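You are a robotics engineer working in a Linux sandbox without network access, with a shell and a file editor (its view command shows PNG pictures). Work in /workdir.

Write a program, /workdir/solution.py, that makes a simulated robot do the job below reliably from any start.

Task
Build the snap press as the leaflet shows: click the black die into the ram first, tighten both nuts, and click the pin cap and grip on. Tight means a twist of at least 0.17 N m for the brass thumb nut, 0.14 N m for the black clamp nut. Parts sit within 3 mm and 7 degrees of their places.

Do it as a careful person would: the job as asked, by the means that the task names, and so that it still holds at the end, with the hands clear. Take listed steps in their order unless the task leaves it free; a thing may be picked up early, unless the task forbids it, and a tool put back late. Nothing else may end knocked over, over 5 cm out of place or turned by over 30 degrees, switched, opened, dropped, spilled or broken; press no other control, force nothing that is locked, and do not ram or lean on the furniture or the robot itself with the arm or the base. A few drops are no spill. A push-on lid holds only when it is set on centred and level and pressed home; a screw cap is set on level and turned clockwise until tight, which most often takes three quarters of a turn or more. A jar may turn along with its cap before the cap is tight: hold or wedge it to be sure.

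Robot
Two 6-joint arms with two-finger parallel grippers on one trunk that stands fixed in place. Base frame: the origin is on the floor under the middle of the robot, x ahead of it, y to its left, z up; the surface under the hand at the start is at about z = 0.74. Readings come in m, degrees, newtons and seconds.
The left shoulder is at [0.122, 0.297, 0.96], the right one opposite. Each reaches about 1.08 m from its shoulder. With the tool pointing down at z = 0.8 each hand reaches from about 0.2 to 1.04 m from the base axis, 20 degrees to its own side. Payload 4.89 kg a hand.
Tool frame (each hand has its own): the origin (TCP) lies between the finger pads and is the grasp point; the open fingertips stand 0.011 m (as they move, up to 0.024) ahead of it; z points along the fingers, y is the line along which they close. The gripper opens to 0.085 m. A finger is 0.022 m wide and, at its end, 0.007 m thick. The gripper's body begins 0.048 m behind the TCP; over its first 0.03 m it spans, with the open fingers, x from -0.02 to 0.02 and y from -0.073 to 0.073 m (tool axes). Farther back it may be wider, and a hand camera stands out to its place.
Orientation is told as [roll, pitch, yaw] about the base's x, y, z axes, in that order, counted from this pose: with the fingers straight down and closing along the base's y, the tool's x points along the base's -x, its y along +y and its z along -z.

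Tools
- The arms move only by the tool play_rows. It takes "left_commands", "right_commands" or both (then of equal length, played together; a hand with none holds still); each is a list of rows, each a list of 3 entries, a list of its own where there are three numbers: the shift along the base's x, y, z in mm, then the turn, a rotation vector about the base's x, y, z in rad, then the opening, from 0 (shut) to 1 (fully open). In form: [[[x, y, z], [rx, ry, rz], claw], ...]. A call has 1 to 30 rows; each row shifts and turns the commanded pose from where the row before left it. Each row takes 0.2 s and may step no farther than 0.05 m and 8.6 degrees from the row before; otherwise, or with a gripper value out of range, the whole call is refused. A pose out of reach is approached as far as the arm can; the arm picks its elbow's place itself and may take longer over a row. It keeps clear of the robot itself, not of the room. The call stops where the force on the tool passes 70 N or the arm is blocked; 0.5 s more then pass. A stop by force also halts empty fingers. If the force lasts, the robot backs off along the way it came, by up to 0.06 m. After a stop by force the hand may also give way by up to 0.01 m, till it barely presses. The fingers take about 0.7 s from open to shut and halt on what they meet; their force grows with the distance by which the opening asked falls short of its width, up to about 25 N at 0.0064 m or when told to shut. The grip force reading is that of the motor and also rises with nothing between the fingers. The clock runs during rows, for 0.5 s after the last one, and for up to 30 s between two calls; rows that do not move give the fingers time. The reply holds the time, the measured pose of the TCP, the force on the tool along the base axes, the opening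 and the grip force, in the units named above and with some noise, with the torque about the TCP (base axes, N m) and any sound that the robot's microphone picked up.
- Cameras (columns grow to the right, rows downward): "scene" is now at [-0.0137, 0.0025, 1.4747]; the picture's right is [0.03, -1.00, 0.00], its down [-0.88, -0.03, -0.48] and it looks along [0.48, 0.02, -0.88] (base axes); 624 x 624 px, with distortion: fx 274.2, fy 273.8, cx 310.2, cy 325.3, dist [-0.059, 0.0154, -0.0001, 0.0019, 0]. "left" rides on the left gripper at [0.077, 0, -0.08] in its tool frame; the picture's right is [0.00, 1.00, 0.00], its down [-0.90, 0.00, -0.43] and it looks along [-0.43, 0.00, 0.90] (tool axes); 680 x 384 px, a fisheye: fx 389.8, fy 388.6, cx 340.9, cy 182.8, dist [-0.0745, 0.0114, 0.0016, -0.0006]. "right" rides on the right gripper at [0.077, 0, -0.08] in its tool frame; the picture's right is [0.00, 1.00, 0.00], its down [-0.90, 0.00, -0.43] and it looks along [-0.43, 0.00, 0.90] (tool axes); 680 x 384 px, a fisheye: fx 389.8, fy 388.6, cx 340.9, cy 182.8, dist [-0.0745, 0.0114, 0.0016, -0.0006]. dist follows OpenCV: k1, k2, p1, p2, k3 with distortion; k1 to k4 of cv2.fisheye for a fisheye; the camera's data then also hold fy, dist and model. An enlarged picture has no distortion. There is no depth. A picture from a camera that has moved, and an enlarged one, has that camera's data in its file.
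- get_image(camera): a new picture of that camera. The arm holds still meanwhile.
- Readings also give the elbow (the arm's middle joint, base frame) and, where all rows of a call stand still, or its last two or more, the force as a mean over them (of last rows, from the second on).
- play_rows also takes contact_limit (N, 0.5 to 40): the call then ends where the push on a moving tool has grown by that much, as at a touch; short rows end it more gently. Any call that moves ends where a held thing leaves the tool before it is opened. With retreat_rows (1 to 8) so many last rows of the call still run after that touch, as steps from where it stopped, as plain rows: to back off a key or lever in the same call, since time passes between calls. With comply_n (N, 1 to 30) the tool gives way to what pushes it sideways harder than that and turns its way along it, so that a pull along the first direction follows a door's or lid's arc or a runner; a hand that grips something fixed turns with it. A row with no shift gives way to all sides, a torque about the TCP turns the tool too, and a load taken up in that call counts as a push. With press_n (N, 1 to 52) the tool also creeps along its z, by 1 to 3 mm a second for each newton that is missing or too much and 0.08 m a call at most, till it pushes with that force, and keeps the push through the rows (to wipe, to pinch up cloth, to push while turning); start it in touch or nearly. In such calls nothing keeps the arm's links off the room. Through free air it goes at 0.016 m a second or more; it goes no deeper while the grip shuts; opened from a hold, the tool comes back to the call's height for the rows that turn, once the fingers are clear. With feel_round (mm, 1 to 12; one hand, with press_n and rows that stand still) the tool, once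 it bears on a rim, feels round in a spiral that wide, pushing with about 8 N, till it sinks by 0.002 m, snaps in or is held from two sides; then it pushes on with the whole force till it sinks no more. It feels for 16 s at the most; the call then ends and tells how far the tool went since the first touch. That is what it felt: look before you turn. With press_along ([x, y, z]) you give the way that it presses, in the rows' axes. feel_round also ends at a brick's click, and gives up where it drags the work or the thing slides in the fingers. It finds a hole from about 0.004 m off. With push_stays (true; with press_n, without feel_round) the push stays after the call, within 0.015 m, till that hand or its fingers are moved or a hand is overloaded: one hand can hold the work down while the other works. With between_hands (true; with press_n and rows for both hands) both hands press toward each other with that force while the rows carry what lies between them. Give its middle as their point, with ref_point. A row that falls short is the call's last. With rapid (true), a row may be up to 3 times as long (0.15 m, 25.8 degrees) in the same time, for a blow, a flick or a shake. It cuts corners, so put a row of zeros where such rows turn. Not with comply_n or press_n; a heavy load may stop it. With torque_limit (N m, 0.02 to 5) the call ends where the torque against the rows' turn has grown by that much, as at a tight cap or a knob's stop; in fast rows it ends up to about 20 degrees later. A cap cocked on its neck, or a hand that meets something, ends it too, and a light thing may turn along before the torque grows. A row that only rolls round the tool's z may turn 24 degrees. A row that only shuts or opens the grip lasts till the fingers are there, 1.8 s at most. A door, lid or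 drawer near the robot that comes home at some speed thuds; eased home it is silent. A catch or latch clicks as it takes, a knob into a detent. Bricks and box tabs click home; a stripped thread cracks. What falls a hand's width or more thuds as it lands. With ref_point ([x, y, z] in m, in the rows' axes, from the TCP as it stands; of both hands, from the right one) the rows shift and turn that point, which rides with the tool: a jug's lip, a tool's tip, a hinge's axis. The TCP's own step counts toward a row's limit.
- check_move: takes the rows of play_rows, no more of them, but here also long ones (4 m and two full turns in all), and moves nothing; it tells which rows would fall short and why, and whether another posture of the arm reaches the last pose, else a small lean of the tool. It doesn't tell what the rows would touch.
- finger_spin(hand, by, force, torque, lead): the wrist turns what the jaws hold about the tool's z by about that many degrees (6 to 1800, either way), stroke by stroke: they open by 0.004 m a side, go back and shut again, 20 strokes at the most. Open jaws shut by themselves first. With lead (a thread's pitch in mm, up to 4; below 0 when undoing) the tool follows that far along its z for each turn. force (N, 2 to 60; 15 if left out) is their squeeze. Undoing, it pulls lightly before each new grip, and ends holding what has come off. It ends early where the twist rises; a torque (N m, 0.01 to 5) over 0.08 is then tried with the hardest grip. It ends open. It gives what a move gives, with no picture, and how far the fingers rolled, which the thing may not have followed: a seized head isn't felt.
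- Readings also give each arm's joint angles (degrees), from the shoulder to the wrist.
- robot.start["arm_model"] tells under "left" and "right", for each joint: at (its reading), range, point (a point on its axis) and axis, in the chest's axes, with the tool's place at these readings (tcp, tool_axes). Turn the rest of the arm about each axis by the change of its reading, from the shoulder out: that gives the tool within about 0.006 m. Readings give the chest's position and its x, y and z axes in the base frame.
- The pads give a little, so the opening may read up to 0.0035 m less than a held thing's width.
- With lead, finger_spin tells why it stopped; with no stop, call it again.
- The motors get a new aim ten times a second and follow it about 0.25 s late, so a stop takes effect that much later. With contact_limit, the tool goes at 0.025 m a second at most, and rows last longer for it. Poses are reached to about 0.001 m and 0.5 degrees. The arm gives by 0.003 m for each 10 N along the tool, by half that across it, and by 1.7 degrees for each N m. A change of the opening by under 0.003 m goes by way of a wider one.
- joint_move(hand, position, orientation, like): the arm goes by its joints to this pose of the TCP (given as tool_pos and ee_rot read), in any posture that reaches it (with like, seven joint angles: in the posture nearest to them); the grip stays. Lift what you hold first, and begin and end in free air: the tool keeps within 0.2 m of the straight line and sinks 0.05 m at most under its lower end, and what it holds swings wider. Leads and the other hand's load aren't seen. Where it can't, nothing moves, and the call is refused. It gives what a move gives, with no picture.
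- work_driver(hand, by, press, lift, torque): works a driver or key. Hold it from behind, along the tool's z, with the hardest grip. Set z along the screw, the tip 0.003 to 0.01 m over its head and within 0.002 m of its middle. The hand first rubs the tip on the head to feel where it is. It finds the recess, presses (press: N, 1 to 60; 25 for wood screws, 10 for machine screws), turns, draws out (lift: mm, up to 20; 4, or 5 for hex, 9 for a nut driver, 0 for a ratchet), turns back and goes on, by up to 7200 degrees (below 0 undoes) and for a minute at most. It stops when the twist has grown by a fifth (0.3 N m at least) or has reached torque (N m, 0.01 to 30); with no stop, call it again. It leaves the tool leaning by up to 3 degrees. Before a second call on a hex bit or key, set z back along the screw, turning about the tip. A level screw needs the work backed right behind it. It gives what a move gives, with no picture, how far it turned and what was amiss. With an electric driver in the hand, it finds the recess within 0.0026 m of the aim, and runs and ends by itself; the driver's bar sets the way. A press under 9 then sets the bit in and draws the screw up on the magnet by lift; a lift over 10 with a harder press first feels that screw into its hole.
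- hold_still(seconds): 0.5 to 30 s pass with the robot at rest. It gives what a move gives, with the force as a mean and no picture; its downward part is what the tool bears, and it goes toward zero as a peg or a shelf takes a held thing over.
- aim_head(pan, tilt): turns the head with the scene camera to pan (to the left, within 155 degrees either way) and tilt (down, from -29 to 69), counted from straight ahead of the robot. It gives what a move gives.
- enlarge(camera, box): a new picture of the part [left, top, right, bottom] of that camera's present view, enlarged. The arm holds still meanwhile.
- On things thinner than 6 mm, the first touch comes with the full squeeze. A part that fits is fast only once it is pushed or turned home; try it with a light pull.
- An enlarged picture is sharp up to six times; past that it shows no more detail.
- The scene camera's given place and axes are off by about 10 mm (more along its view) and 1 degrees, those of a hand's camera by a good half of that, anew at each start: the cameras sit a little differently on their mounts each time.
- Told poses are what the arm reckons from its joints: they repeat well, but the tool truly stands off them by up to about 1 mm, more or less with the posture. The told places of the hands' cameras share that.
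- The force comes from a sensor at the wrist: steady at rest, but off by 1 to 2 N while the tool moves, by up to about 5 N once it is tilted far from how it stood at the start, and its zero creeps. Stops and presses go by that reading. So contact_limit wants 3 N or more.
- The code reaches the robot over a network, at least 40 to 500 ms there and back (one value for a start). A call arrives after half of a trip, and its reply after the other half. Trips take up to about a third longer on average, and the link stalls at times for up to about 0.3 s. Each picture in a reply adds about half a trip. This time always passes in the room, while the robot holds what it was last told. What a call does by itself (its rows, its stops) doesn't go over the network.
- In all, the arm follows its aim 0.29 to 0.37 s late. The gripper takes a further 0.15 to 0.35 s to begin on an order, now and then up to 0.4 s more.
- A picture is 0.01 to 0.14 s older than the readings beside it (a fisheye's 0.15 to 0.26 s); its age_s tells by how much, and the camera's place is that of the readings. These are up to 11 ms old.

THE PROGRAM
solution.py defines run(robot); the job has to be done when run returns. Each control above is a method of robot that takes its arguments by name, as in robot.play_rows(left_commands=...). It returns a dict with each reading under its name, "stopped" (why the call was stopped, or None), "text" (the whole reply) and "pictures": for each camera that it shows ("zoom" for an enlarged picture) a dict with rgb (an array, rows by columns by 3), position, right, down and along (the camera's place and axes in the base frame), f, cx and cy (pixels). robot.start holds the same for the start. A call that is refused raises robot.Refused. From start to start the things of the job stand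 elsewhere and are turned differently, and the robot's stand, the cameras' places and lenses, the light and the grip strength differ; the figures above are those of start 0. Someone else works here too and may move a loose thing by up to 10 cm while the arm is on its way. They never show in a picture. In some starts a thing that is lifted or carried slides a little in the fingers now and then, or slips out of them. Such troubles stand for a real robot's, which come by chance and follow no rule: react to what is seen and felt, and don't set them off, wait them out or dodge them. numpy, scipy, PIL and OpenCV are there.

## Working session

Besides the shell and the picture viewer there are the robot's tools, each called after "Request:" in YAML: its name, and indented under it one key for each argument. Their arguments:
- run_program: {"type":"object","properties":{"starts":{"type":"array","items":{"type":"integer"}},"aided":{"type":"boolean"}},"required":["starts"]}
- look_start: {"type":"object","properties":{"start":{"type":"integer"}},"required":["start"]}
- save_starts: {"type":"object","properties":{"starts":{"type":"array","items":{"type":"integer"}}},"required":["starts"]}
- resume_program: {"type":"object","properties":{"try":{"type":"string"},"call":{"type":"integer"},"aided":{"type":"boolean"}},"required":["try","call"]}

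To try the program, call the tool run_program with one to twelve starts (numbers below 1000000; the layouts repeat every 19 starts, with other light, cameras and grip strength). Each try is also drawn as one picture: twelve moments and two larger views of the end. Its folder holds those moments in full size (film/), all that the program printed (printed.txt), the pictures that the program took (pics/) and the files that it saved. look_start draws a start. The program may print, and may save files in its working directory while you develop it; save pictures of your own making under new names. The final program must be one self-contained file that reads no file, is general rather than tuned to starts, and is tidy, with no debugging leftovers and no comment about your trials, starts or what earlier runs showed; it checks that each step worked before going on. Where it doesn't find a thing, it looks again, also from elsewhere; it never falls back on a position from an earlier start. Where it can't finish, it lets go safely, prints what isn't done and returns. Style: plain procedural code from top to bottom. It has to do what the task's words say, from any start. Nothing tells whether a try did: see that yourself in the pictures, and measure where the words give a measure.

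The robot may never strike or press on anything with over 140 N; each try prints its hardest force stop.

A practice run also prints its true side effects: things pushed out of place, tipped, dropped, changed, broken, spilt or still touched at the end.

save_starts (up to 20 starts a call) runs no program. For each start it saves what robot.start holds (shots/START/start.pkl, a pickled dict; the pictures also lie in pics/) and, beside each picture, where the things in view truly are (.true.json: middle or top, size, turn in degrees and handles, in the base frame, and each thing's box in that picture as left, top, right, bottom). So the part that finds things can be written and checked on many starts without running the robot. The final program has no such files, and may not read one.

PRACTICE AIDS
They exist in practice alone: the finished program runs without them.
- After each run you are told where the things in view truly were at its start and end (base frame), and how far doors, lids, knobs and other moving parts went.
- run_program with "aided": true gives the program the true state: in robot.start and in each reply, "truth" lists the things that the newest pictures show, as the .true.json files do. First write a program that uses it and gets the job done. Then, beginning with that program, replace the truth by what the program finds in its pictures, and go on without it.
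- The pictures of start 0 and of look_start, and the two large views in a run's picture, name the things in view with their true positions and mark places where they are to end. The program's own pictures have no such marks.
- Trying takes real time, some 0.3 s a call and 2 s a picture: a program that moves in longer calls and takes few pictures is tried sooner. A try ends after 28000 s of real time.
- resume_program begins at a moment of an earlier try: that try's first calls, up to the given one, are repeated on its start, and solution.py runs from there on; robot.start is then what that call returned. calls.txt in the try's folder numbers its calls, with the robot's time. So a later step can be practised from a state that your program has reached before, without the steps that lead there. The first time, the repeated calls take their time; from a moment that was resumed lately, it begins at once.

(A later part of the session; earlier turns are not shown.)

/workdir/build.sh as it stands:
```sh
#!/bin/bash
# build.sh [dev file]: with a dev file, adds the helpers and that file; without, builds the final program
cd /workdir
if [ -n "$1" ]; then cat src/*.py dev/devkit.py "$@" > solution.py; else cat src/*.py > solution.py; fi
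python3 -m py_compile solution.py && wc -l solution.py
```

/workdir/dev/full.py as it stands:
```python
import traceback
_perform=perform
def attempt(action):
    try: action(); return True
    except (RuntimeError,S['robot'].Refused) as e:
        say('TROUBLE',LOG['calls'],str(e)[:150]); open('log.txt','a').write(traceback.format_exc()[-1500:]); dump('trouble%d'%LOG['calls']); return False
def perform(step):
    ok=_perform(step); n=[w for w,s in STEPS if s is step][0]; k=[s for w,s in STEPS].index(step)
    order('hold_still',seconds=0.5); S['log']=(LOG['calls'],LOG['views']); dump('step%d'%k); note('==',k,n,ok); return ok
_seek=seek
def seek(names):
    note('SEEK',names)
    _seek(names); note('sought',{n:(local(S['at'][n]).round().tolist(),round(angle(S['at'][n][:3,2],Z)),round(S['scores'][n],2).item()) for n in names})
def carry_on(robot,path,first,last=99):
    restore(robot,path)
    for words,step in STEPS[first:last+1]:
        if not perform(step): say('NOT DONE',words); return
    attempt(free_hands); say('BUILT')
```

```bash
cd /workdir && sed -i "s/,round(S\['scores'\]\[n\],2).item())/)/" dev/full.py && grep -n sought dev/full.py && ./build.sh && cp solution.py /tmp/solution_pre_tidy.py && dev/brief.sh runs/051_start* 2>&1 | cut -c1-200
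```

```text
13:    _seek(names); note('sought',{n:(local(S['at'][n]).round().tolist(),round(angle(S['at'][n][:3,2],Z))) for n in names})
2181 solution.py
=== runs/051_start209
 [68 128s] confirm black die v21 s 0.92 n 77 [-60.91 265.38 65.29] off seat [ 0.88 -0.01 2.28] tilt 0.4 yaw -15.4
 [102 199s] in hand edge guide v29 l 1.23 mid [ 1.66 -0.42 36.75] d [-2.66 -0.23 2.38] [ 0.13 -8.79 -0.3 ] op 44.2 Fz -3.0 tool [-0.27 0.53 -0.06]
 [135 257s] push short 11.4 calls 4 aside [ 0.13 0.14 -0. ] load [-1.06 -0.59 5.78]
 [210 508s] pinch ('thumb nut', 0.35700000000000004) 0.401 n=19
 [223 531s] in hand head v38 l 0.39 mid [-12.61 0. 66.66] d [0. 0. 0.] [0. 0. 0.] op 27.2 Fz 0.8 tool [ 0.08 -0.05 0.99]
LOST head 31.7
 [226 535s] SEEK ['head']
times [93, 37, 48, 36, 244, 51]
=== runs/051_start213
LOST brass die 26.5
 [90 177s] SEEK ['brass die']
times [100, 44]
=== runs/051_start217
 [148 270s] push short 11.3 calls 4 aside [0.03 0.34 0. ] load [-1.09 -0.07 5.42]
 [234 583s] pinch ('thumb nut', 0.35700000000000004) 0.363 n=17
 [286 667s] push short 11.3 calls 3 aside [-0.01 -0.17 -0. ] load [-0.88 -0.41 5.05]
 [345 830s] pinch ('clamp nut', 0.29400000000000004) 0.300 n=13
 [361 860s] in hand spring v52 l 1.25 mid [ 1.74 -0.01 30.77] d [ 2.15 -0.34 10.6 ] [ 0.07 -2.37 -0.03] op 22.9 Fz 0.3 tool [0.26 0.14 0.32]
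 [362 860s] sight head v53 s 0.47 n 148 d seat [-0.37 0.32 0.01] [ 0. 0.01 -0.06]
 [368 870s] push short 3.6 calls 3 aside [-0.05 0.09 -0. ] load [-0.71 0.02 4.99]
 [372 874s] confirm spring v54 s 0.85 n 170 [-50.43 0.39 110.36] off seat [-0.35 0.11 2.56] tilt 0.8 yaw -0.1
 [408 941s] play_rows right {} at [ 31.96 -397.85 269.68] F [-4.4 0.4 2. ] M [-0.22 -0.4 -0.37] op 20.0 {'stopped': 'stopped in row 10 (right hand): the held thing lef', 'heard': 'thud'}
LOST ram with die 29.9
 [409 942s] SEEK ['ram with die']
times [92, 49, 49, 42, 304, 48, 54, 152, 41, 45]
=== runs/051_start218
 [47 96s] SEEK ['edge guide']
times []
=== runs/051_start219
 [170 317s] push short 11.6 calls 4 aside [-0.04 0.06 0. ] load [-0.67 -0.47 5.96]
 [244 566s] pinch ('thumb nut', 0.35700000000000004) 0.360 n=17
 [300 658s] push short 10.9 calls 3 aside [-0.83 -0.42 0. ] load [-0.21 -0.11 5.09]
 [365 822s] pinch ('clamp nut', 0.29400000000000004) 0.376 n=17
 [371 836s] loose spring v53 l 1.16 moved 26.3 [-1.07 -0.86 1.48] at [153.34 290.27 17.88] tilt 180.0
 [384 854s] sight head v57 s 0.47 n 128 d seat [ 0.25 -0.2 0. ] [ 0.01 -0. -0.13]
 [417 916s] loose ram with die v62 l 1.10 moved 6.4 [-1.94 4.59 -1.93] at [ 38. 193.57 13.53] tilt 94.1
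times [102, 76, 51, 49, 243, 46, 48, 162, 46, 46, 109, 216, 64, 57]
=== runs/051_start221
 [59 121s] loose black die v19 l 1.03 moved 112.1 [-89.78 34.18 -8.02] at [-26.08 388.05 7.5 ] tilt 90.0
 [140 264s] loose edge guide v34 l 1.22 moved 6.4 [-2.49 -0.19 4.34] at [-202.81 39.35 -4.28] tilt 5.8
 [187 341s] push short 11.3 calls 4 aside [-0.27 0.25 -0. ] load [-0.83 -0.77 5.65]
 [264 604s] pinch ('thumb nut', 0.35700000000000004) 0.360 n=17
 [279 633s] play_rows left {} at [ 26.69 200.25 225.05] F [ 0.2 -0.4 0.3] M [ 0.04 0.03 -0.01] op 18.4 {'stopped': 'stopped in row 13 (left hand): the held thing left', 'heard': 'thud'}
LOST head 31.7
 [280 634s] SEEK ['head']
times [99, 95, 52, 52, 259, 48]
=== runs/051_start222
 [133 262s] loose thumb nut v34 l 1.09 moved 71.5 [67.82 22.76 -0.09] at [ 7.35 -392.14 0.01] tilt 0.0
 [152 292s] push short 11.5 calls 4 aside [ 0.16 -0.22 0. ] load [-0.9 -1.09 6.04]
 [230 566s] pinch ('thumb nut', 0.35700000000000004) 0.387 n=18
 [287 666s] push short 11.3 calls 3 aside [ 0.27 -0.02 -0. ] load [-0.5 -0.3 5.29]
 [325 794s] confirm clamp nut v51 s 0.69 n 218 [ 50.21 -0.07 111.77] off seat [ 0.14 -0.12 1.77] tilt 0.5 yaw 53.9
 [351 841s] pinch ('clamp nut', 0.29400000000000004) 0.295 n=16
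times [100, 50, 44, 53, 271, 49, 50, 178, 47, 39, 111, 221, 64, 55]
=== runs/051_start223
 [61 131s] loose black die v19 l 1.12 moved 103.1 [73.39 46.72 -8.01] at [-94.09 279.05 7.51] tilt 90.0
 [167 340s] push short 11.0 calls 4 aside [ 0.48 0.28 -0. ] load [-1.41 -0.6 5.59]
 [245 621s] pinch ('thumb nut', 0.35700000000000004) 0.395 n=18
 [298 721s] push short 11.1 calls 3 aside [ 0.37 -0.08 -0. ] load [-0.57 -0.34 5.29]
 [363 914s] pinch ('clamp nut', 0.29400000000000004) 0.304 n=17
 [378 946s] play_rows right {} at [-134.81 118.31 201.03] F [ 0.3 -0.7 -0.1] M [0.09 0.04 0.01] op 14.4 {'stopped': 'stopped in row 13 (right hand): the held thing lef', 'heard': 'thud'}
LOST spring 27.2
 [379 947s] SEEK ['spring']
times [104, 79, 61, 50, 275, 53, 59, 182, 53]
=== runs/051_start224
 [83 182s] play_rows left {} at [ 45.96 337.39 124.32] F [ 1.23 -0.11 -0.05] M [0.01 0.06 0. ] op 6.5 {'stopped': 'stopped in row 18 (left hand): the held thing left', 'heard': 'thud'}
LOST black die 19.2
 [84 183s] SEEK ['black die']
times [104]
=== runs/051_start226
 [99 201s] loose edge guide v27 l 1.25 moved 8.9 [-3.16 -0.92 6.01] at [-182.06 151.05 -3.12] tilt 11.4
 [142 265s] push short 11.3 calls 4 aside [0.41 0.18 0. ] load [-0.81 -0.66 5.72]
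 [218 537s] pinch ('thumb nut', 0.35700000000000004) 0.367 n=16
 [274 634s] push short 10.8 calls 3 aside [-0.07 -0.37 -0. ] load [-0.5 -0.61 5.14]
 [337 805s] pinch ('clamp nut', 0.29400000000000004) 0.308 n=14
times [96, 38, 46, 57, 255, 46, 55, 169, 44, 48, 127, 215, 64, 56]
```

```bash
cd /workdir && cat src/00_head.py src/10_math.py src/20_mesh.py src/25_parts.py src/30_vision.py
```

```text
"""Builds the snap press from its leaflet with two arms.

Every part is found by fitting the edges of its model to camera pictures, gripped where the hand has room, measured
again in the fingers, put in place by feel, and looked at before the next step begins. Lengths are in mm.
"""
import re

import cv2
import numpy as np
from scipy.optimize import least_squares, linear_sum_assignment
from scipy.spatial import ConvexHull, cKDTree
from scipy.spatial.transform import Rotation

X, Y, Z = np.eye(3)
DOWN = np.diag([-1.0, 1.0, -1.0])
HANDS = ("left", "right")
SIDE = {"left": 1, "right": -1}
OTHER = {"left": "right", "right": "left"}
TABLE = 740.0
HOVER = 70.0
EDGE = 0.45
MAT = np.array([87.0, 107.0, 86.0])
S = {}


# ---------------------------------------------------------------- poses (4 x 4, in mm)

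def unit(v):
    v = np.asarray(v, float)
    return v / (np.linalg.norm(v, axis=-1, keepdims=True) + 1e-12)


def turn(axis, degrees):
    return Rotation.from_rotvec(unit(axis) * np.radians(degrees)).as_matrix()


def pose(place=(0, 0, 0), axes=None):
    T = np.eye(4)
    T[:3, 3] = place
    if axes is not None:
        T[:3, :3] = axes
    return T


def inv(T):
    return pose(-T[:3, :3].T @ T[:3, 3], T[:3, :3].T)


def apply(T, points):
    return np.asarray(points, float) @ T[:3, :3].T + T[:3, 3]


def shifted(T, by):
    return pose(T[:3, 3] + by, T[:3, :3])


def turned(T, R, about):
    return pose(about + R @ (T[:3, 3] - about), R @ T[:3, :3])


def nudged(T, step):
    """T shifted by step[:3] and turned about its own origin by the rotation vector step[3:]."""
    return pose(T[:3, 3] + step[:3], Rotation.from_rotvec(step[3:6]).as_matrix() @ T[:3, :3])


def rotvec(R):
    return Rotation.from_matrix(R).as_rotvec()


def angle(a, b):
    return np.degrees(np.arccos(np.clip(unit(a) @ unit(b), -1, 1)))


def swing(a, b):
    """The least rotation that takes direction a to direction b."""
    axis = np.cross(unit(a), unit(b))
    if np.linalg.norm(axis) < 1e-6:
        axis = np.cross(a, X if abs(unit(a)[0]) < 0.9 else Y)
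    return turn(axis, angle(a, b))


def level(degrees):
    return np.array([np.cos(np.radians(degrees)), np.sin(np.radians(degrees)), 0.0])


def heading(v):
    return np.degrees(np.arctan2(v[1], v[0]))


def wrap(degrees):
    return (degrees + 180) % 360 - 180


# ---------------------------------------------------------------- shapes

def loft(loops, T=np.eye(4), closed=True):
    """A surface through a row of loops: its triangles, and points along its edges with the normals on both sides."""
    loops = apply(T, np.array(loops, float))
    onward = np.roll(loops, -1, 1)
    a, b, c, d = loops[:-1], onward[:-1], onward[1:], loops[1:]
    normal = unit(np.cross(c - a, d - b))
    rings = (loops[1:-1], onward[1:-1], normal[:-1], normal[1:])
    seams = (a, d, np.roll(normal, 1, 1), normal)
    start, end, n1, n2 = [np.vstack([r.reshape(-1, 3), s.reshape(-1, 3)]) for r, s in zip(rings, seams)]
    length = np.linalg.norm(end - start, axis=1)
    bend = (n1 * n2).sum(1)
    count = np.where((length > 0.05) & (bend < 0.9999), (length / 1.6 + 0.83).astype(int).clip(1), 0)
    edge = np.repeat(np.arange(len(count)), count)
    share = np.concatenate([(np.arange(n) + 0.5) / n for n in count if n])[:, None]
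    tri = np.vstack([np.stack(t, 2).reshape(-1, 3, 3) for t in ((a, b, c), (a, c, d))])
    area = np.linalg.norm(np.cross(tri[:, 1] - tri[:, 0], tri[:, 2] - tri[:, 0]), axis=1)
    return dict(tri=tri[(area > 1e-6) & closed], point=start[edge] * (1 - share) + end[edge] * share,
                tangent=unit(end - start)[edge], n1=n1[edge], n2=n2[edge], sharp=(bend < 0.9)[edge])


def ring(radius, z, n=28):
    a = np.arange(n) * 2 * np.pi / n
    return np.stack([radius * np.cos(a), radius * np.sin(a), np.full(n, z)], 1)


def square(half_x, half_y, z):
    return [[half_x, -half_y, z], [half_x, half_y, z], [-half_x, half_y, z], [-half_x, -half_y, z]]


def lathe(profile, T=np.eye(4), n=28):
    return loft([ring(r, z, n) for r, z in profile], T)


def prism(outline, z0, z1, T=np.eye(4)):
    outline = np.array(outline, float)
    middle = np.tile(outline.mean(0), (len(outline), 1))
    return loft([np.c_[o, np.full(len(o), z)] for o, z in ((middle, z0), (outline, z0), (outline, z1), (middle, z1))], T)


def box(x0, x1, y0, y1, z0, z1):
    return prism([[x1, y0], [x1, y1], [x0, y1], [x0, y0]], z0, z1)


def soft_box(x0, x1, y0, y1, z0, z1, r):
    """A box whose upright and upper edges are rounded."""
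    steps = np.radians([0, 22.5, 45, 67.5, 90])
    centres = np.repeat([[x1 - r, y1 - r], [x0 + r, y1 - r], [x0 + r, y0 + r], [x1 - r, y0 + r]], 5, 0)
    around = (steps + np.radians([[0], [90], [180], [270]])).ravel()
    out = np.stack([np.cos(around), np.sin(around)], 1)
    levels = [(r, z0)] + [(r * np.cos(a) + 0.01, z1 - r + r * np.sin(a)) for a in steps]
    bottom, top = (np.tile([(x0 + x1) / 2, (y0 + y1) / 2, z], (20, 1)) for z in (z0, z1))
    return loft([bottom] + [np.c_[centres + out * size, np.full(20, z)] for size, z in levels] + [top])


def mouth(radius, place, facing):
    """The rim of a hole in a flat face: an edge to look for, with no body."""
    T = pose(np.array(place) + 0.02 * np.array(facing), swing(Z, facing))
    rim = loft([ring(radius + 0.01, 0), ring(radius, 0), ring(radius, -0.01)], T, closed=False)
    rim["n2"] = rim["n1"]
    return rim


def join(*pieces):
    return {key: np.concatenate([p[key] for p in pieces]) for key in ("tri", "point", "tangent", "n1", "n2", "sharp")}


def only(shape, chosen):
    """The shape with no other edge points than the chosen ones."""
    return {key: value if key == "tri" else value[chosen] for key, value in shape.items()}


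def surface(shape, spacing):
    """Points all over a shape, about so far apart."""
    points = [shape["point"]]
    for a, b, c in shape["tri"]:
        n = int(max(np.linalg.norm(b - a), np.linalg.norm(c - a), np.linalg.norm(c - b)) / spacing) + 1
        u, v = np.tril_indices(n + 1)
        points.append(a + np.outer(u - v, b - a) / n + np.outer(v, c - a) / n)
    points = np.vstack(points)
    return points[np.unique(np.floor(points / spacing), axis=0, return_index=True)[1]]


def patch(x0, x1, z0, z1, y=0.0):
    """Points of the plane halfway between the two pads over which they can bear."""
    x, z = np.meshgrid(np.linspace(x0, x1, int((x1 - x0) / 2) + 1), np.linspace(z0, z1, int(z1 - z0) + 1))
    return np.stack([x.ravel(), np.full(x.size, y), z.ravel()], 1)


def rests(hull, centre, spins):
    """The directions, in a part's own axes, that can point down while it lies still on a flat table."""
    if spins:
        radius = np.hypot(hull[:, 0], hull[:, 1])
        hull, centre = np.c_[np.r_[radius, -radius], np.tile(hull[:, 2], 2)].round(1), centre[::2]
    faces, found = ConvexHull(hull).equations, []
    normal, gap = faces[:, :-1], -faces[:, :-1] @ centre - faces[:, -1]
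    for i in np.argsort(gap):
        down = np.array([abs(normal[i, 0]), 0, normal[i, 1]]) if spins else normal[i]
        if gap[i] <= gap[normal @ normal[i] > np.cos(np.radians(8))].min() and all(angle(down, d) > 12 for d in found):
            leaning = unit(normal[i] + 0.07 * unit(np.random.default_rng(0).normal(size=(60, len(centre)))))
            if ((hull - centre) @ leaning.T).max(0).min() > gap[i]:
                found.append(down)
    return found


def part(shape, colour, grams, centre, holds, spins=False):
    """holds: (width, patch, the patch's axes) for each place where the part can be gripped; spins: it is round about its z."""
    cloud, centre, hull = surface(shape, 3.0), np.array(centre, float), shape["tri"].reshape(-1, 3)
    hull = hull[ConvexHull(hull).vertices]
    return dict(shape=shape, colour=colour, grams=grams, centre=centre, holds=holds, spins=spins, cloud=cloud, rests=rests(hull, centre, spins),
                skin=np.vstack([hull, cloud[::3]]),
                low=cloud.min(0), high=cloud.max(0), size=np.linalg.norm(cloud - centre, axis=1).max())


def turned_part(profile, colour, grams, centre, holds, *marks):
    """A round part, held across its axis as holds say (width, from, to) or, if it is short and stiff, from end to end."""
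    holds, length = [(width, patch(0, 0, z0, z1), np.eye(3)) for width, z0, z1 in holds], max(z for _, z in profile)
    holds += [(length, patch(-2, 2, -2, 2, length / 2), turn(X, 90))] * (length <= 60 and colour != "steel")
    return part(join(lathe(profile), *marks), colour, grams, [0, 0, centre], holds, spins=True)


def ruling(xs, ys):
    """The white lines on the board, without their crossings."""
    steps = np.array([-15, -5, 5, 15])
    rows = [[x, y + d, 0] for x in xs for y in np.arange(-375, 376, 50) for d in steps]
    columns = [[x + d, y, 0] for y in ys for x in np.arange(-130, 71, 50) for d in steps]
    n = len(rows) + len(columns)
    return dict(tri=np.zeros((0, 3, 3)), point=np.array(rows + columns, float), tangent=np.array([Y] * len(rows) + [X] * len(columns)),
                n1=np.tile(Z, (n, 1)), n2=np.tile(Z, (n, 1)), sharp=np.ones(n, bool), line=True)


def cradle(x, y, gap, bed, top):
    return join(box(x - gap - 4.2, x + gap + 4.2, y - 5, y + 5, 0, bed), box(x + gap, x + gap + 4.2, y - 5, y + 5, bed, top),
                box(x - gap - 4.2, x - gap, y - 5, y + 5, bed, top))


# The press's own axes: from the middle of the frame's foot, x towards the column, y to the left, z up.
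UPRIGHT = pose(axes=turn(X, 90))
CHEEK = [[38 + 13 * np.cos(a), 81 + 13 * np.sin(a)] for a in np.linspace(0, np.pi, 13)] + [[25, 35], [51, 35]]
RAM = [(0, 0), (12.1, 0), (13, 0.9), (13, 10), (8, 10), (8, 70.6), (7, 72)]
FRAME = join(soft_box(-85, 85, -60, 60, 0, 15, 3), soft_box(30, 70, -20, 20, 15, 75, 3),
             lathe([(17, 15), (18, 15), (16, 30), (6.4, 30), (5.4, 29), (5.4, 16), (0, 16)], pose([-50, 0, 0])),
             lathe([(2.95, 14), (2.95, 26), (2, 28), (0, 28)], pose([-7, 42, 0]), 16),
             lathe([(2.95, 14), (2.95, 30), (2, 32), (0, 32)], pose([-7, -42, 0]), 16),
             loft([square(*s) for s in ((11, 11, 74), (11, 11, 75), (11, 11, 105), (9, 9, 109), (0, 0, 109))], pose([50, 0, 0])),
             lathe([(4, 108), (4, 120), (3, 121), (0, 121)], pose([50, 0, 0]), 16))
BAR = prism([[-11, -3.8], [-6.8, -8], [124, -8], [124, 8], [-6.8, 8], [-11, 3.8]], -6, 6, UPRIGHT)
BAR = only(BAR, (abs(BAR["point"][:, 0] - 60) > 56) | (BAR["point"][:, 0] % 4.8 < 1.6))  # The ends tell which way round the lever lies.
BOARD = box(-170, 110, -430, 430, -9, 0)
FITTINGS = join(box(-125, -95, 134, 230, 0, 14), mouth(4.6, [-110, 214.6, 14], Z), mouth(5.8, [-110, 149.4, 14], Z),
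                cradle(-30, -185, 4.6, 14, 19), cradle(-30, -222, 10.6, 8, 19),
                cradle(70, -135, 6.7, 14, 21), cradle(70, -215, 6.7, 14, 21))
GRID = ruling([-155.1, -105.1, -55.1, -5.1, 45.0, 95.5], [-401.3, -350.6, -300.1, -250.1, -200.9, -150.5, -100.2, -49.9, -0.7,
                                                        49.5, 99.7, 150.1, 198.9, 249.4, 299.8, 350.4, 399.7])
PARTS = {
    "frame": part(FRAME, "blue", 3000, [0, 0, 15], []),
    "black die": turned_part([(0, 0), (2.8, 0), (3.7, 1), (3.7, 9), (7.5, 9), (7.5, 23.5), (6, 25), (0, 25)],
                             "black", 25, 15.5, [(15, 9, 23.5)]),
    "ram": turned_part(RAM + [(5, 72), (4, 71), (4, 62), (0, 62)], "steel", 135, 29, [(26, 1, 10), (16, 10, 70)]),
    "ram with die": turned_part(RAM + [(7.5, 72), (7.5, 86.5), (6, 88), (0, 88)], "steel", 160, 37, [(26, 1, 10), (16, 10, 70)]),
    "brass die": turned_part([(0, 0), (4.1, 0), (5.1, 1), (5.1, 12), (11, 12), (11, 23), (10, 24), (0, 24)],
                             "brass", 45, 15.9, [(22, 12, 23)], mouth(7.5, [0, 0, 24], Z), mouth(5.5, [0, 0, 24], Z)),
    "edge guide": part(join(box(-19, 19, -55, 55, 0, 4.7), box(-23.6, -19, -22, 22, 0, 28),
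                            *[mouth(3.6, [0, y, z], up) for y in (-42, 42) for z, up in ((4.7, Z), (0, -Z))]),
                       "steel", 190, [-4.8, 0, 5], [(44, patch(-23.3, -19.3, 6, 28), np.eye(3))]),
    "thumb nut": turned_part([(3.35, 0), (7.5, 0), (7.5, 6), (11.85, 6), (11.85, 16), (10.85, 17), (3.35, 17), (3.35, 0)],
                             "brass", 45, 10.1, [(24, 6, 16)]),
    "head": part(join(lathe([(8.4, 0), (17, 0), (17, 35), (9.4, 35), (8.4, 34), (8.4, 0)]), soft_box(9, 83, -13.6, 13.6, 0, 35, 2),
                      loft([square(*s) for s in ((11.5, 11.5, 0), (20, 20, 0), (20, 20, 35), (11.5, 11.5, 35), (11.5, 11.5, 0))],
                           pose([100, 0, 0])),
                      prism(CHEEK, 6.6, 13.6, UPRIGHT), prism(CHEEK, -13.6, -6.6, UPRIGHT),
                      *[mouth(5.3, [38, side * y, 81], side * way) for side in (-1, 1) for y, way in ((13.6, Y), (6.6, -Y))]),
                 "blue", 450, [51, 0, 23], [(27.2, patch(26, 50, 50, 90), np.eye(3))]),
    "clamp nut": turned_part([(4.4, 0), (12, 0), (12, 5), (15.8, 5), (15.8, 16), (14.8, 17), (4.4, 17), (4.4, 0)],
                             "black", 20, 9.5, [(32, 5, 16)]),
    "spring": turned_part([(9.5, 0.6), (11.7, 0.6), (11.7, 26.8), (9.5, 26.8), (9.5, 0.6)], "steel", 15, 13.7, [(23.4, 1, 26)]),
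    "lever": part(join(BAR, lathe([(5, 123), (5, 153), (4, 155), (0, 155)], pose(axes=swing(Z, X)), 20),
                       mouth(5.2, [0, 6, 0], Y), mouth(5.2, [0, -6, 0], -Y)),
                  "steel", 220, [65, 0, 0], [(12, patch(30, 122, -8, 8), np.eye(3)), (16, patch(30, 122, -6, 6), turn(X, 90))]),
    "pin": turned_part([(0, 0), (2.3, 0), (4, 3), (4, 38), (10, 38), (10, 53), (9, 54), (0, 54)],
                       "steel", 55, 38.6, [(20, 38, 53), (8, 3, 38)]),
    "cap": turned_part([(0, 11), (4.2, 11), (4.2, 1), (5.2, 0), (10, 0), (10, 15), (8, 17), (0, 17)], "brass", 6, 8.8, [(20, 0, 15)]),
    "grip": turned_part([(0, 30), (5.2, 30), (5.2, 1), (6.2, 0), (12, 0), (12, 58), (10, 60), (0, 60)], "red", 30, 31, [(24, 0, 58)]),
}
CRADLED = {"lever": pose([70, -110, 22], turn(Z, -90)), "pin": pose([-30, -176, 18], swing(Z, -Y))}
CLAMPED = pose([-49.3, 0, 73.3], turn(Y, -1))  # The head hangs a little on its column.
HINGED = pose([38, 0, 81], turn(Z, 180) @ turn(Y, 1.4))
EITHER_WAY_UP = {"spring": pose([0, 0, 27.4], turn(X, 180)), "lever": pose(axes=turn(X, 180))}
# For each part: what it sits on and, in that thing's axes, its pose there, the way in, how many mm before its seat it
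# enters, and the middle and half the size of the region to look at.
CHEEKS = [38, 0, 72], 26
SEATS = {
    "black die": ("ram", pose([0, 0, 63]), -Z, 9, ([0, 0, 42], 36)),
    "brass die": ("frame", pose([-50, 0, 18]), -Z, 12, ([-50, 0, 25], 22)),
    "edge guide": ("frame", pose([-7, 0, 15]), -Z, 17, ([-25, 0, 15], 62)),
    "thumb nut": ("frame", pose([-7, -42, 21]), -Z, 11, ([-7, -42, 20], 24)),
    "head": ("frame", pose([-50, 0, 75]), -Z, 46, ([50, 0, 85], 40)),
    "clamp nut": ("frame", pose([50, 0, 110]), -Z, 11, ([50, 0, 115], 14)),
    "spring": ("head", pose([0, 0, 34.5]), -Z, 1, ([6, 0, 35], 26)),
    "ram with die": ("head", pose([0, 0, 72.7], turn(X, 180)), -Z, 78, ([12, 0, 40], 34)),
    "lever": ("head", pose([38, 0, 85], turn(Z, 180)), X, 24, CHEEKS),
    "pin": ("head", pose([38, 24.2, 81], swing(Z, -Y)), Y, 38, CHEEKS),
    "cap": ("head", pose([38, 14.2, 81], swing(Z, Y)), -Y, 11, CHEEKS),
    "grip": ("lever", pose([125, 0, 0], swing(Z, X)), -X, 30, ([125, 0, 0], 32)),
}
LEAFLET = prism([[0, 0], [193, 0], [97, 265]], -210, 210, UPRIGHT)
STAND = box(100, 148, -450, 450, TABLE, 815)


# ---------------------------------------------------------------- cameras and edges

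def project(view, points):
    q = (np.asarray(points, float) - view["T"][:3, 3]) @ view["T"][:3, :3]
    depth = np.maximum(q[..., 2], 1e-3)
    x, y = q[..., 0] / depth, q[..., 1] / depth
    k = view["dist"]
    if view["model"] == "fisheye":
        r = np.hypot(x, y) + 1e-12
        t = np.arctan(r)
        s = t * (1 + k[0] * t ** 2 + k[1] * t ** 4 + k[2] * t ** 6 + k[3] * t ** 8) / r
        x, y = x * s, y * s
    elif view["model"] == "radial":
        r2 = np.minimum(x * x + y * y, 4)
        s = 1 + k[0] * r2 + k[1] * r2 ** 2 + k[4] * r2 ** 3
        x, y = x * s + 2 * k[2] * x * y + k[3] * (r2 + 2 * x * x), y * s + k[2] * (r2 + 2 * y * y) + 2 * k[3] * x * y
    uv = np.stack([view["f"] * x + view["cx"], view["fy"] * y + view["cy"]], -1)
    return np.where(q[..., 2:] > 1, uv, -1e4).clip(-1e4, 1e4)


def spot_at(view, uv, height):
    """The point at that height that shows at the pixel uv of an enlarged picture."""
    ray = view["T"][:3, :3] @ [(uv[0] - view["cx"]) / view["f"], (uv[1] - view["cy"]) / view["fy"], 1]
    return view["T"][:3, 3] + ray * (height - view["T"][2, 3]) / min(ray[2], -0.05)


def pixels_per_mm(view, point):
    ray = unit(point - view["T"][:3, 3])
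    side = unit(np.cross(ray, view["T"][:3, 1]))
    return np.sqrt(abs(np.linalg.det(project(view, point + np.array([side, np.cross(ray, side)])) - project(view, point))))


def inside(view, uv, margin=0):
    h, w = view["rgb"].shape[:2]
    return (uv[..., 0] >= margin) & (uv[..., 0] <= w - 1 - margin) & (uv[..., 1] >= margin) & (uv[..., 1] <= h - 1 - margin)


def sample(image, uv):
    uv = uv.astype(np.float32)
    return cv2.remap(image, uv[..., 0], uv[..., 1], cv2.INTER_LINEAR, borderMode=cv2.BORDER_REPLICATE)


def hidden(points, eye, tri):
    """Which of the points lie behind any of the triangles, seen from the eye."""
    a, b, c = tri[:, 0] - eye, tri[:, 1] - eye, tri[:, 2] - eye
    normal = np.cross(b - a, c - a)
    reach = (normal * a).sum(1)
    front = reach < 0
    a, b, c, normal, reach = a[front], b[front], c[front], normal[front], reach[front]
    far = np.linalg.norm(points - eye, axis=1)
    ray = (points - eye) / far[:, None]
    hit = (ray @ np.cross(a, b).T < 0) & (ray @ np.cross(b, c).T < 0) & (ray @ np.cross(c, a).T < 0)
    return (hit & ((ray @ normal.T) * (far[:, None] - 0.7) < reach)).any(1)


def outline(shape, T, view, screens=None, most=260, rough=False):
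    """Indices of the shape's edge points that show in the view; screens are triangles of things in the way."""
    eye = apply(inv(T), view["T"][:3, 3])
    ray = unit(eye - shape["point"])
    f1, f2 = (ray * shape["n1"]).sum(1), (ray * shape["n2"]).sum(1)
    index = np.flatnonzero(((f1 > 0) != (f2 > 0)) | (shape["sharp"] & (f1 > 0.02)))
    index = index[np.abs((ray[index] * shape["tangent"][index]).sum(1)) < 0.97]
    index = index[inside(view, project(view, apply(T, shape["point"][index])), 4)]
    if len(index) > most:
        index = index[np.linspace(0, len(index) - 1, most).astype(int)]
    if not rough:
        index = index[~hidden(shape["point"][index], eye, shape["tri"])]
    if screens is not None and len(screens):
        index = index[~hidden(apply(T, shape["point"][index]), view["T"][:3, 3], screens)]
    return index


def across(shape, T, view, index):
    """Where edge points fall in the view, the direction across the edge there, and the pixels to a mm."""
    points = apply(T, shape["point"][index])
    uv = project(view, points)
    along = project(view, points + 0.1 * shape["tangent"][index] @ T[:3, :3].T) - uv
    return uv, unit(along)[:, ::-1] * [-1, 1], np.percentile(np.linalg.norm(along, axis=1), 75) * 10


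def silhouette(view, shape, T):
    mask = np.zeros(view["rgb"].shape[:2], np.uint8)
    for triangle in project(view, apply(T, shape["tri"])):
        if triangle.min() > -9e3:
            cv2.fillConvexPoly(mask, np.rint(triangle * 8).astype(np.int32), 1, shift=3)
    return mask


def softened(view, halvings):
    """The view's picture, evened in contrast, blurred and halved so many times."""
    levels = view["soft"]
    if not levels:
        levels.append(cv2.GaussianBlur(np.sqrt(view["rgb"].astype(np.float32) + 8), (0, 0), 0.9))
    while len(levels) <= halvings:
        levels.append(cv2.pyrDown(levels[-1]))
    return levels[halvings]


def edginess(view, uv, normal, offsets, blur, line=False):
    """How strong an edge (or a bright line) of the right direction is, at the offsets across each point."""
    halvings = int(np.clip(np.log2(max(blur, 1) * 1.33), 0, 3))
    at = (uv[:, None] + offsets[None, :, None] * normal[:, None]) / 2 ** halvings
    tangent = normal[:, ::-1] * [-1, 1]
    read = lambda i, j: sample(softened(view, halvings), at + (i * normal + j * tangent)[:, None])
    if line:
        left, middle, right = ((read(i, -1.5) + read(i, 0) + read(i, 1.5)).sum(2) for i in (-2.2, 0, 2.2))
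        return 0.3 * np.maximum(2 * middle - left - right - 0.6 * abs(left - right), 0)
    a, b, c, d = (read(i, j) for i in (0.8, -0.8) for j in (0.8, -0.8))
    return 0.8 * np.maximum(np.linalg.norm(a + b - c - d, axis=2) - np.linalg.norm(a - b + c - d, axis=2), 0)


def match(view, uv, normal, reach, scale, line):
    """For each point the best edge within about reach mm across it: its offset in pixels and a weight."""
    reach = max(reach * scale, 1.1)
    step = 0.6 if line else max(0.5, reach / 10)
    offsets = np.arange(-int(1.5 * reach / step + 2), int(1.5 * reach / step + 2) + 1) * step
    e = edginess(view, uv, normal, offsets, scale / 2.5 if line else reach / 6, line)
    mid = e[:, 1:-1]
    worth = ((mid > e[:, :-2]) & (mid >= e[:, 2:])) * mid ** 2 / (mid ** 2 + EDGE ** 2)
    best = (worth * np.sqrt(np.sqrt(mid)) * np.exp(-0.8 * (offsets[1:-1] / reach) ** 2)).argmax(1)
    rows = np.arange(len(uv))
    low, top, high = e[rows, best], e[rows, best + 1], e[rows, best + 2]
    fine = np.clip(0.5 * (low - high) / np.minimum(low - 2 * top + high, -1e-6), -0.5, 0.5)
    return offsets[best + 1] + fine * step, worth[rows, best]


def adjust(staged, spread, reaches, x=None, most=260):
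    """The numbers x, likely within their spreads, that lay the edges of staged(x) on those in the pictures.

    staged(x) is a list of (view, shape, pose, screens). The edges are sought within each reach in turn.
    """
    spread = np.array(spread, float)
    x = np.zeros(len(spread)) if x is None else x
    for reach in reaches:
        probes = [staged(x + 1e-3 * e) for e in np.diag(spread)]
        slopes, gaps, weights = [np.zeros((0, len(x)))], [[]], [[]]
        for k, (view, shape, T, screens) in enumerate(staged(x)):
            index = outline(shape, T, view, screens, most)
            if len(index) > 3:
                uv, normal, scale = across(shape, T, view, index)
                gap, weight = match(view, uv, normal, reach, scale, "line" in shape)
                moved = np.array([project(p[k][0], apply(p[k][2], shape["point"][index])) for p in probes])
                slopes.append(((moved - uv) * normal).sum(2).T * 1e3 / scale)
                gaps.append(gap / scale)
                weights.append(weight)
        J, gap, weight = np.vstack(slopes), np.concatenate(gaps), np.concatenate(weights) / max(0.5, reach / 2) ** 2
        step = np.zeros(len(x))
        for width in (1, 0.7, 0.5, 0.4, 0.4):
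            w = weight / (1 + ((gap - J @ step) / (width * reach)) ** 2) ** 2
            step = np.linalg.solve(J.T @ (J * w[:, None]) + np.eye(len(x)), J.T @ (w * gap) - x / spread)
        x = x + step * spread
    return x


def support(view, shape, T, screens=None, within=0.3):
    """For each edge point in sight, from 0 to 1, how surely the picture shows an edge there."""
    index = outline(shape, T, view, screens, 400)
    if len(index) < 4:
        return np.zeros(1)
    uv, normal, scale = across(shape, T, view, index)
    gap, weight = match(view, uv, normal, 2 * within, scale, "line" in shape)
    return weight * np.exp(-0.5 * (gap / max(within * scale, 0.7)) ** 2)


def plan_view(views, low, high, scale):
    """One picture, straight down from the camera that took the views, of a rectangle in the press's axes."""
    P, eye = S["press"], apply(inv(S["press"]), views[0]["T"][:3, 3])
    y, x = np.meshgrid(np.arange(high[1], low[1], -1 / scale), np.arange(high[0], low[0], -1 / scale))
    ground = apply(P, np.stack([x, y, 0 * x], -1))
    rgb, best = np.zeros(x.shape + (3,), np.uint8), np.full(x.shape, -1.0)
    for view in views:
        uv = project(view, ground)
        worth = np.where(inside(view, uv, 1), np.minimum(uv, np.array(view["rgb"].shape[1::-1]) - uv).min(2) * view["f"] ** 2, -2)
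        rgb[worth > best] = sample(view["rgb"], uv)[worth > best]
        best = np.maximum(best, worth)
    return dict(camera=views[0]["camera"], rgb=rgb, soft=[], model=None, dist=None, T=P @ pose(eye, np.array([-Y, -X, -Z]).T),
                f=scale * eye[2], fy=scale * eye[2], cx=scale * (high[1] - eye[1]), cy=scale * (high[0] - eye[0]))


def cropped(view, uv, half, zoom):
    """The square of the view within half pixels of uv, scaled by zoom."""
    size, corner = int(2 * half * zoom) + 1, np.asarray(uv) - half
    rgb = cv2.getRectSubPix(view["rgb"], (2 * int(half) + 9,) * 2, (float(uv[0]), float(uv[1])))
    rgb = cv2.GaussianBlur(rgb, (0, 0), 0.4 / zoom) if zoom < 0.8 else rgb
    start = (int(half) + 4 - half) * zoom
    rgb = cv2.warpAffine(rgb, np.array([[zoom, 0, -start], [0, zoom, -start]]), (size, size))
    return dict(view, rgb=rgb, soft=[], f=view["f"] * zoom, fy=view["fy"] * zoom,
                cx=(view["cx"] - corner[0]) * zoom, cy=(view["cy"] - corner[1]) * zoom)


def hue(view, colour):
    """From 0 to 1 for each pixel, how much it has the colour of that name; the green of the board sets the white."""
    rgb = cv2.GaussianBlur(view["rgb"].astype(np.float32), (0, 0), 0.8) * (MAT / S["mat"][view["camera"]]).astype(np.float32)
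    r, g, b = np.moveaxis(np.log(rgb + 6), 2, 0)
    red, blue, light = r - g, b - g, g - np.log(MAT[1] + 6)
    ramp = lambda v, low, high: ((v - low) / (high - low)).clip(0, 1)
    neutral = ramp(blue, -0.19, -0.11) * ramp(blue, 0.16, 0.09) * ramp(red, -0.16, -0.09) * ramp(red, 0.2, 0.12)
    if colour == "ground":
        return ramp(blue, -0.55, -0.45) * ramp(blue, -0.08, -0.15) * ramp(abs(red), 0.4, 0.32) * ramp(light, -1.1, -0.8)
    if colour == "steel":
        return neutral * ramp(light, -1.1, -0.8)
    if colour == "black":
        return np.maximum(neutral * ramp(light, -0.2, -0.45), ramp(light, -0.9, -1.2) * ramp(abs(blue), 0.5, 0.35) * ramp(blue, 0.25, 0.1) * ramp(red, 0.5, 0.3))
    if colour == "blue":
        return ramp(blue, 0.05, 0.16) * ramp(red, -0.05, -0.2)
    if colour == "red":
        return ramp(red, 0.5, 0.8)
    return ramp(blue, -0.47, -0.65) * ramp(red, 0.8, 0.6)


def scan(view, shape, colour, points, poses, middle, size, window):
    """For each pose, how well the shape fits at best when it is slid in the picture by up to window mm, and that slide."""
    scale = pixels_per_mm(view, middle)
    zoom = min(26 / size / scale, 1.5)
    small = cropped(view, project(view, middle), (1.6 * size + window) * scale + 4, zoom)
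    picture = np.sqrt(small["rgb"].astype(np.float32) + 8)
    du, dv = (cv2.Sobel(picture, -1, *d) / 4 for d in ((1, 0), (0, 1)))
    e = np.array([np.linalg.norm(du * np.cos(a) + dv * np.sin(a), axis=2) for a in np.arange(8) * np.pi / 8])
    e = np.maximum(e - np.roll(e, 4, 0), 0) ** 2
    maps = [cv2.GaussianBlur(cv2.dilate(m / (m + 0.5), np.ones((3, 3))), (0, 0), 0.7) for m in e] + [hue(small, colour)]
    maps, side = np.array(maps, np.float32).ravel(), len(picture)
    steps = np.arange(-int(window * scale * zoom / 2), int(window * scale * zoom / 2) + 1) * 2
    slides = np.stack(np.meshgrid(steps, steps), -1).reshape(-1, 2)
    found = []
    for T in poses:
        index = outline(shape, T, small, most=90, rough=True)
        if len(index) > 5:
            uv, normal, _ = across(shape, T, small, index)
            way = np.rint(np.arctan2(normal[:, 1], normal[:, 0]) * 8 / np.pi).astype(int) % 8
            body = np.unique(np.rint(project(small, apply(T, points)) / 5).astype(int) @ [5, 5 * side]) + 8 * side ** 2
            edge, body = (maps.take(at[:, None] + slides @ [1, side], mode="clip") for at in (np.rint(uv).astype(int) @ [1, side] + way * side ** 2, body))
            score = edge.mean(0) + (0.15 if colour == "steel" else 0.5) * (body - 0.5).sum(0) / np.sqrt(50 * len(body))
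            found.append((score.max(), T, slides[score.argmax()] / zoom))
    return sorted(found, key=lambda f: -f[0])
```

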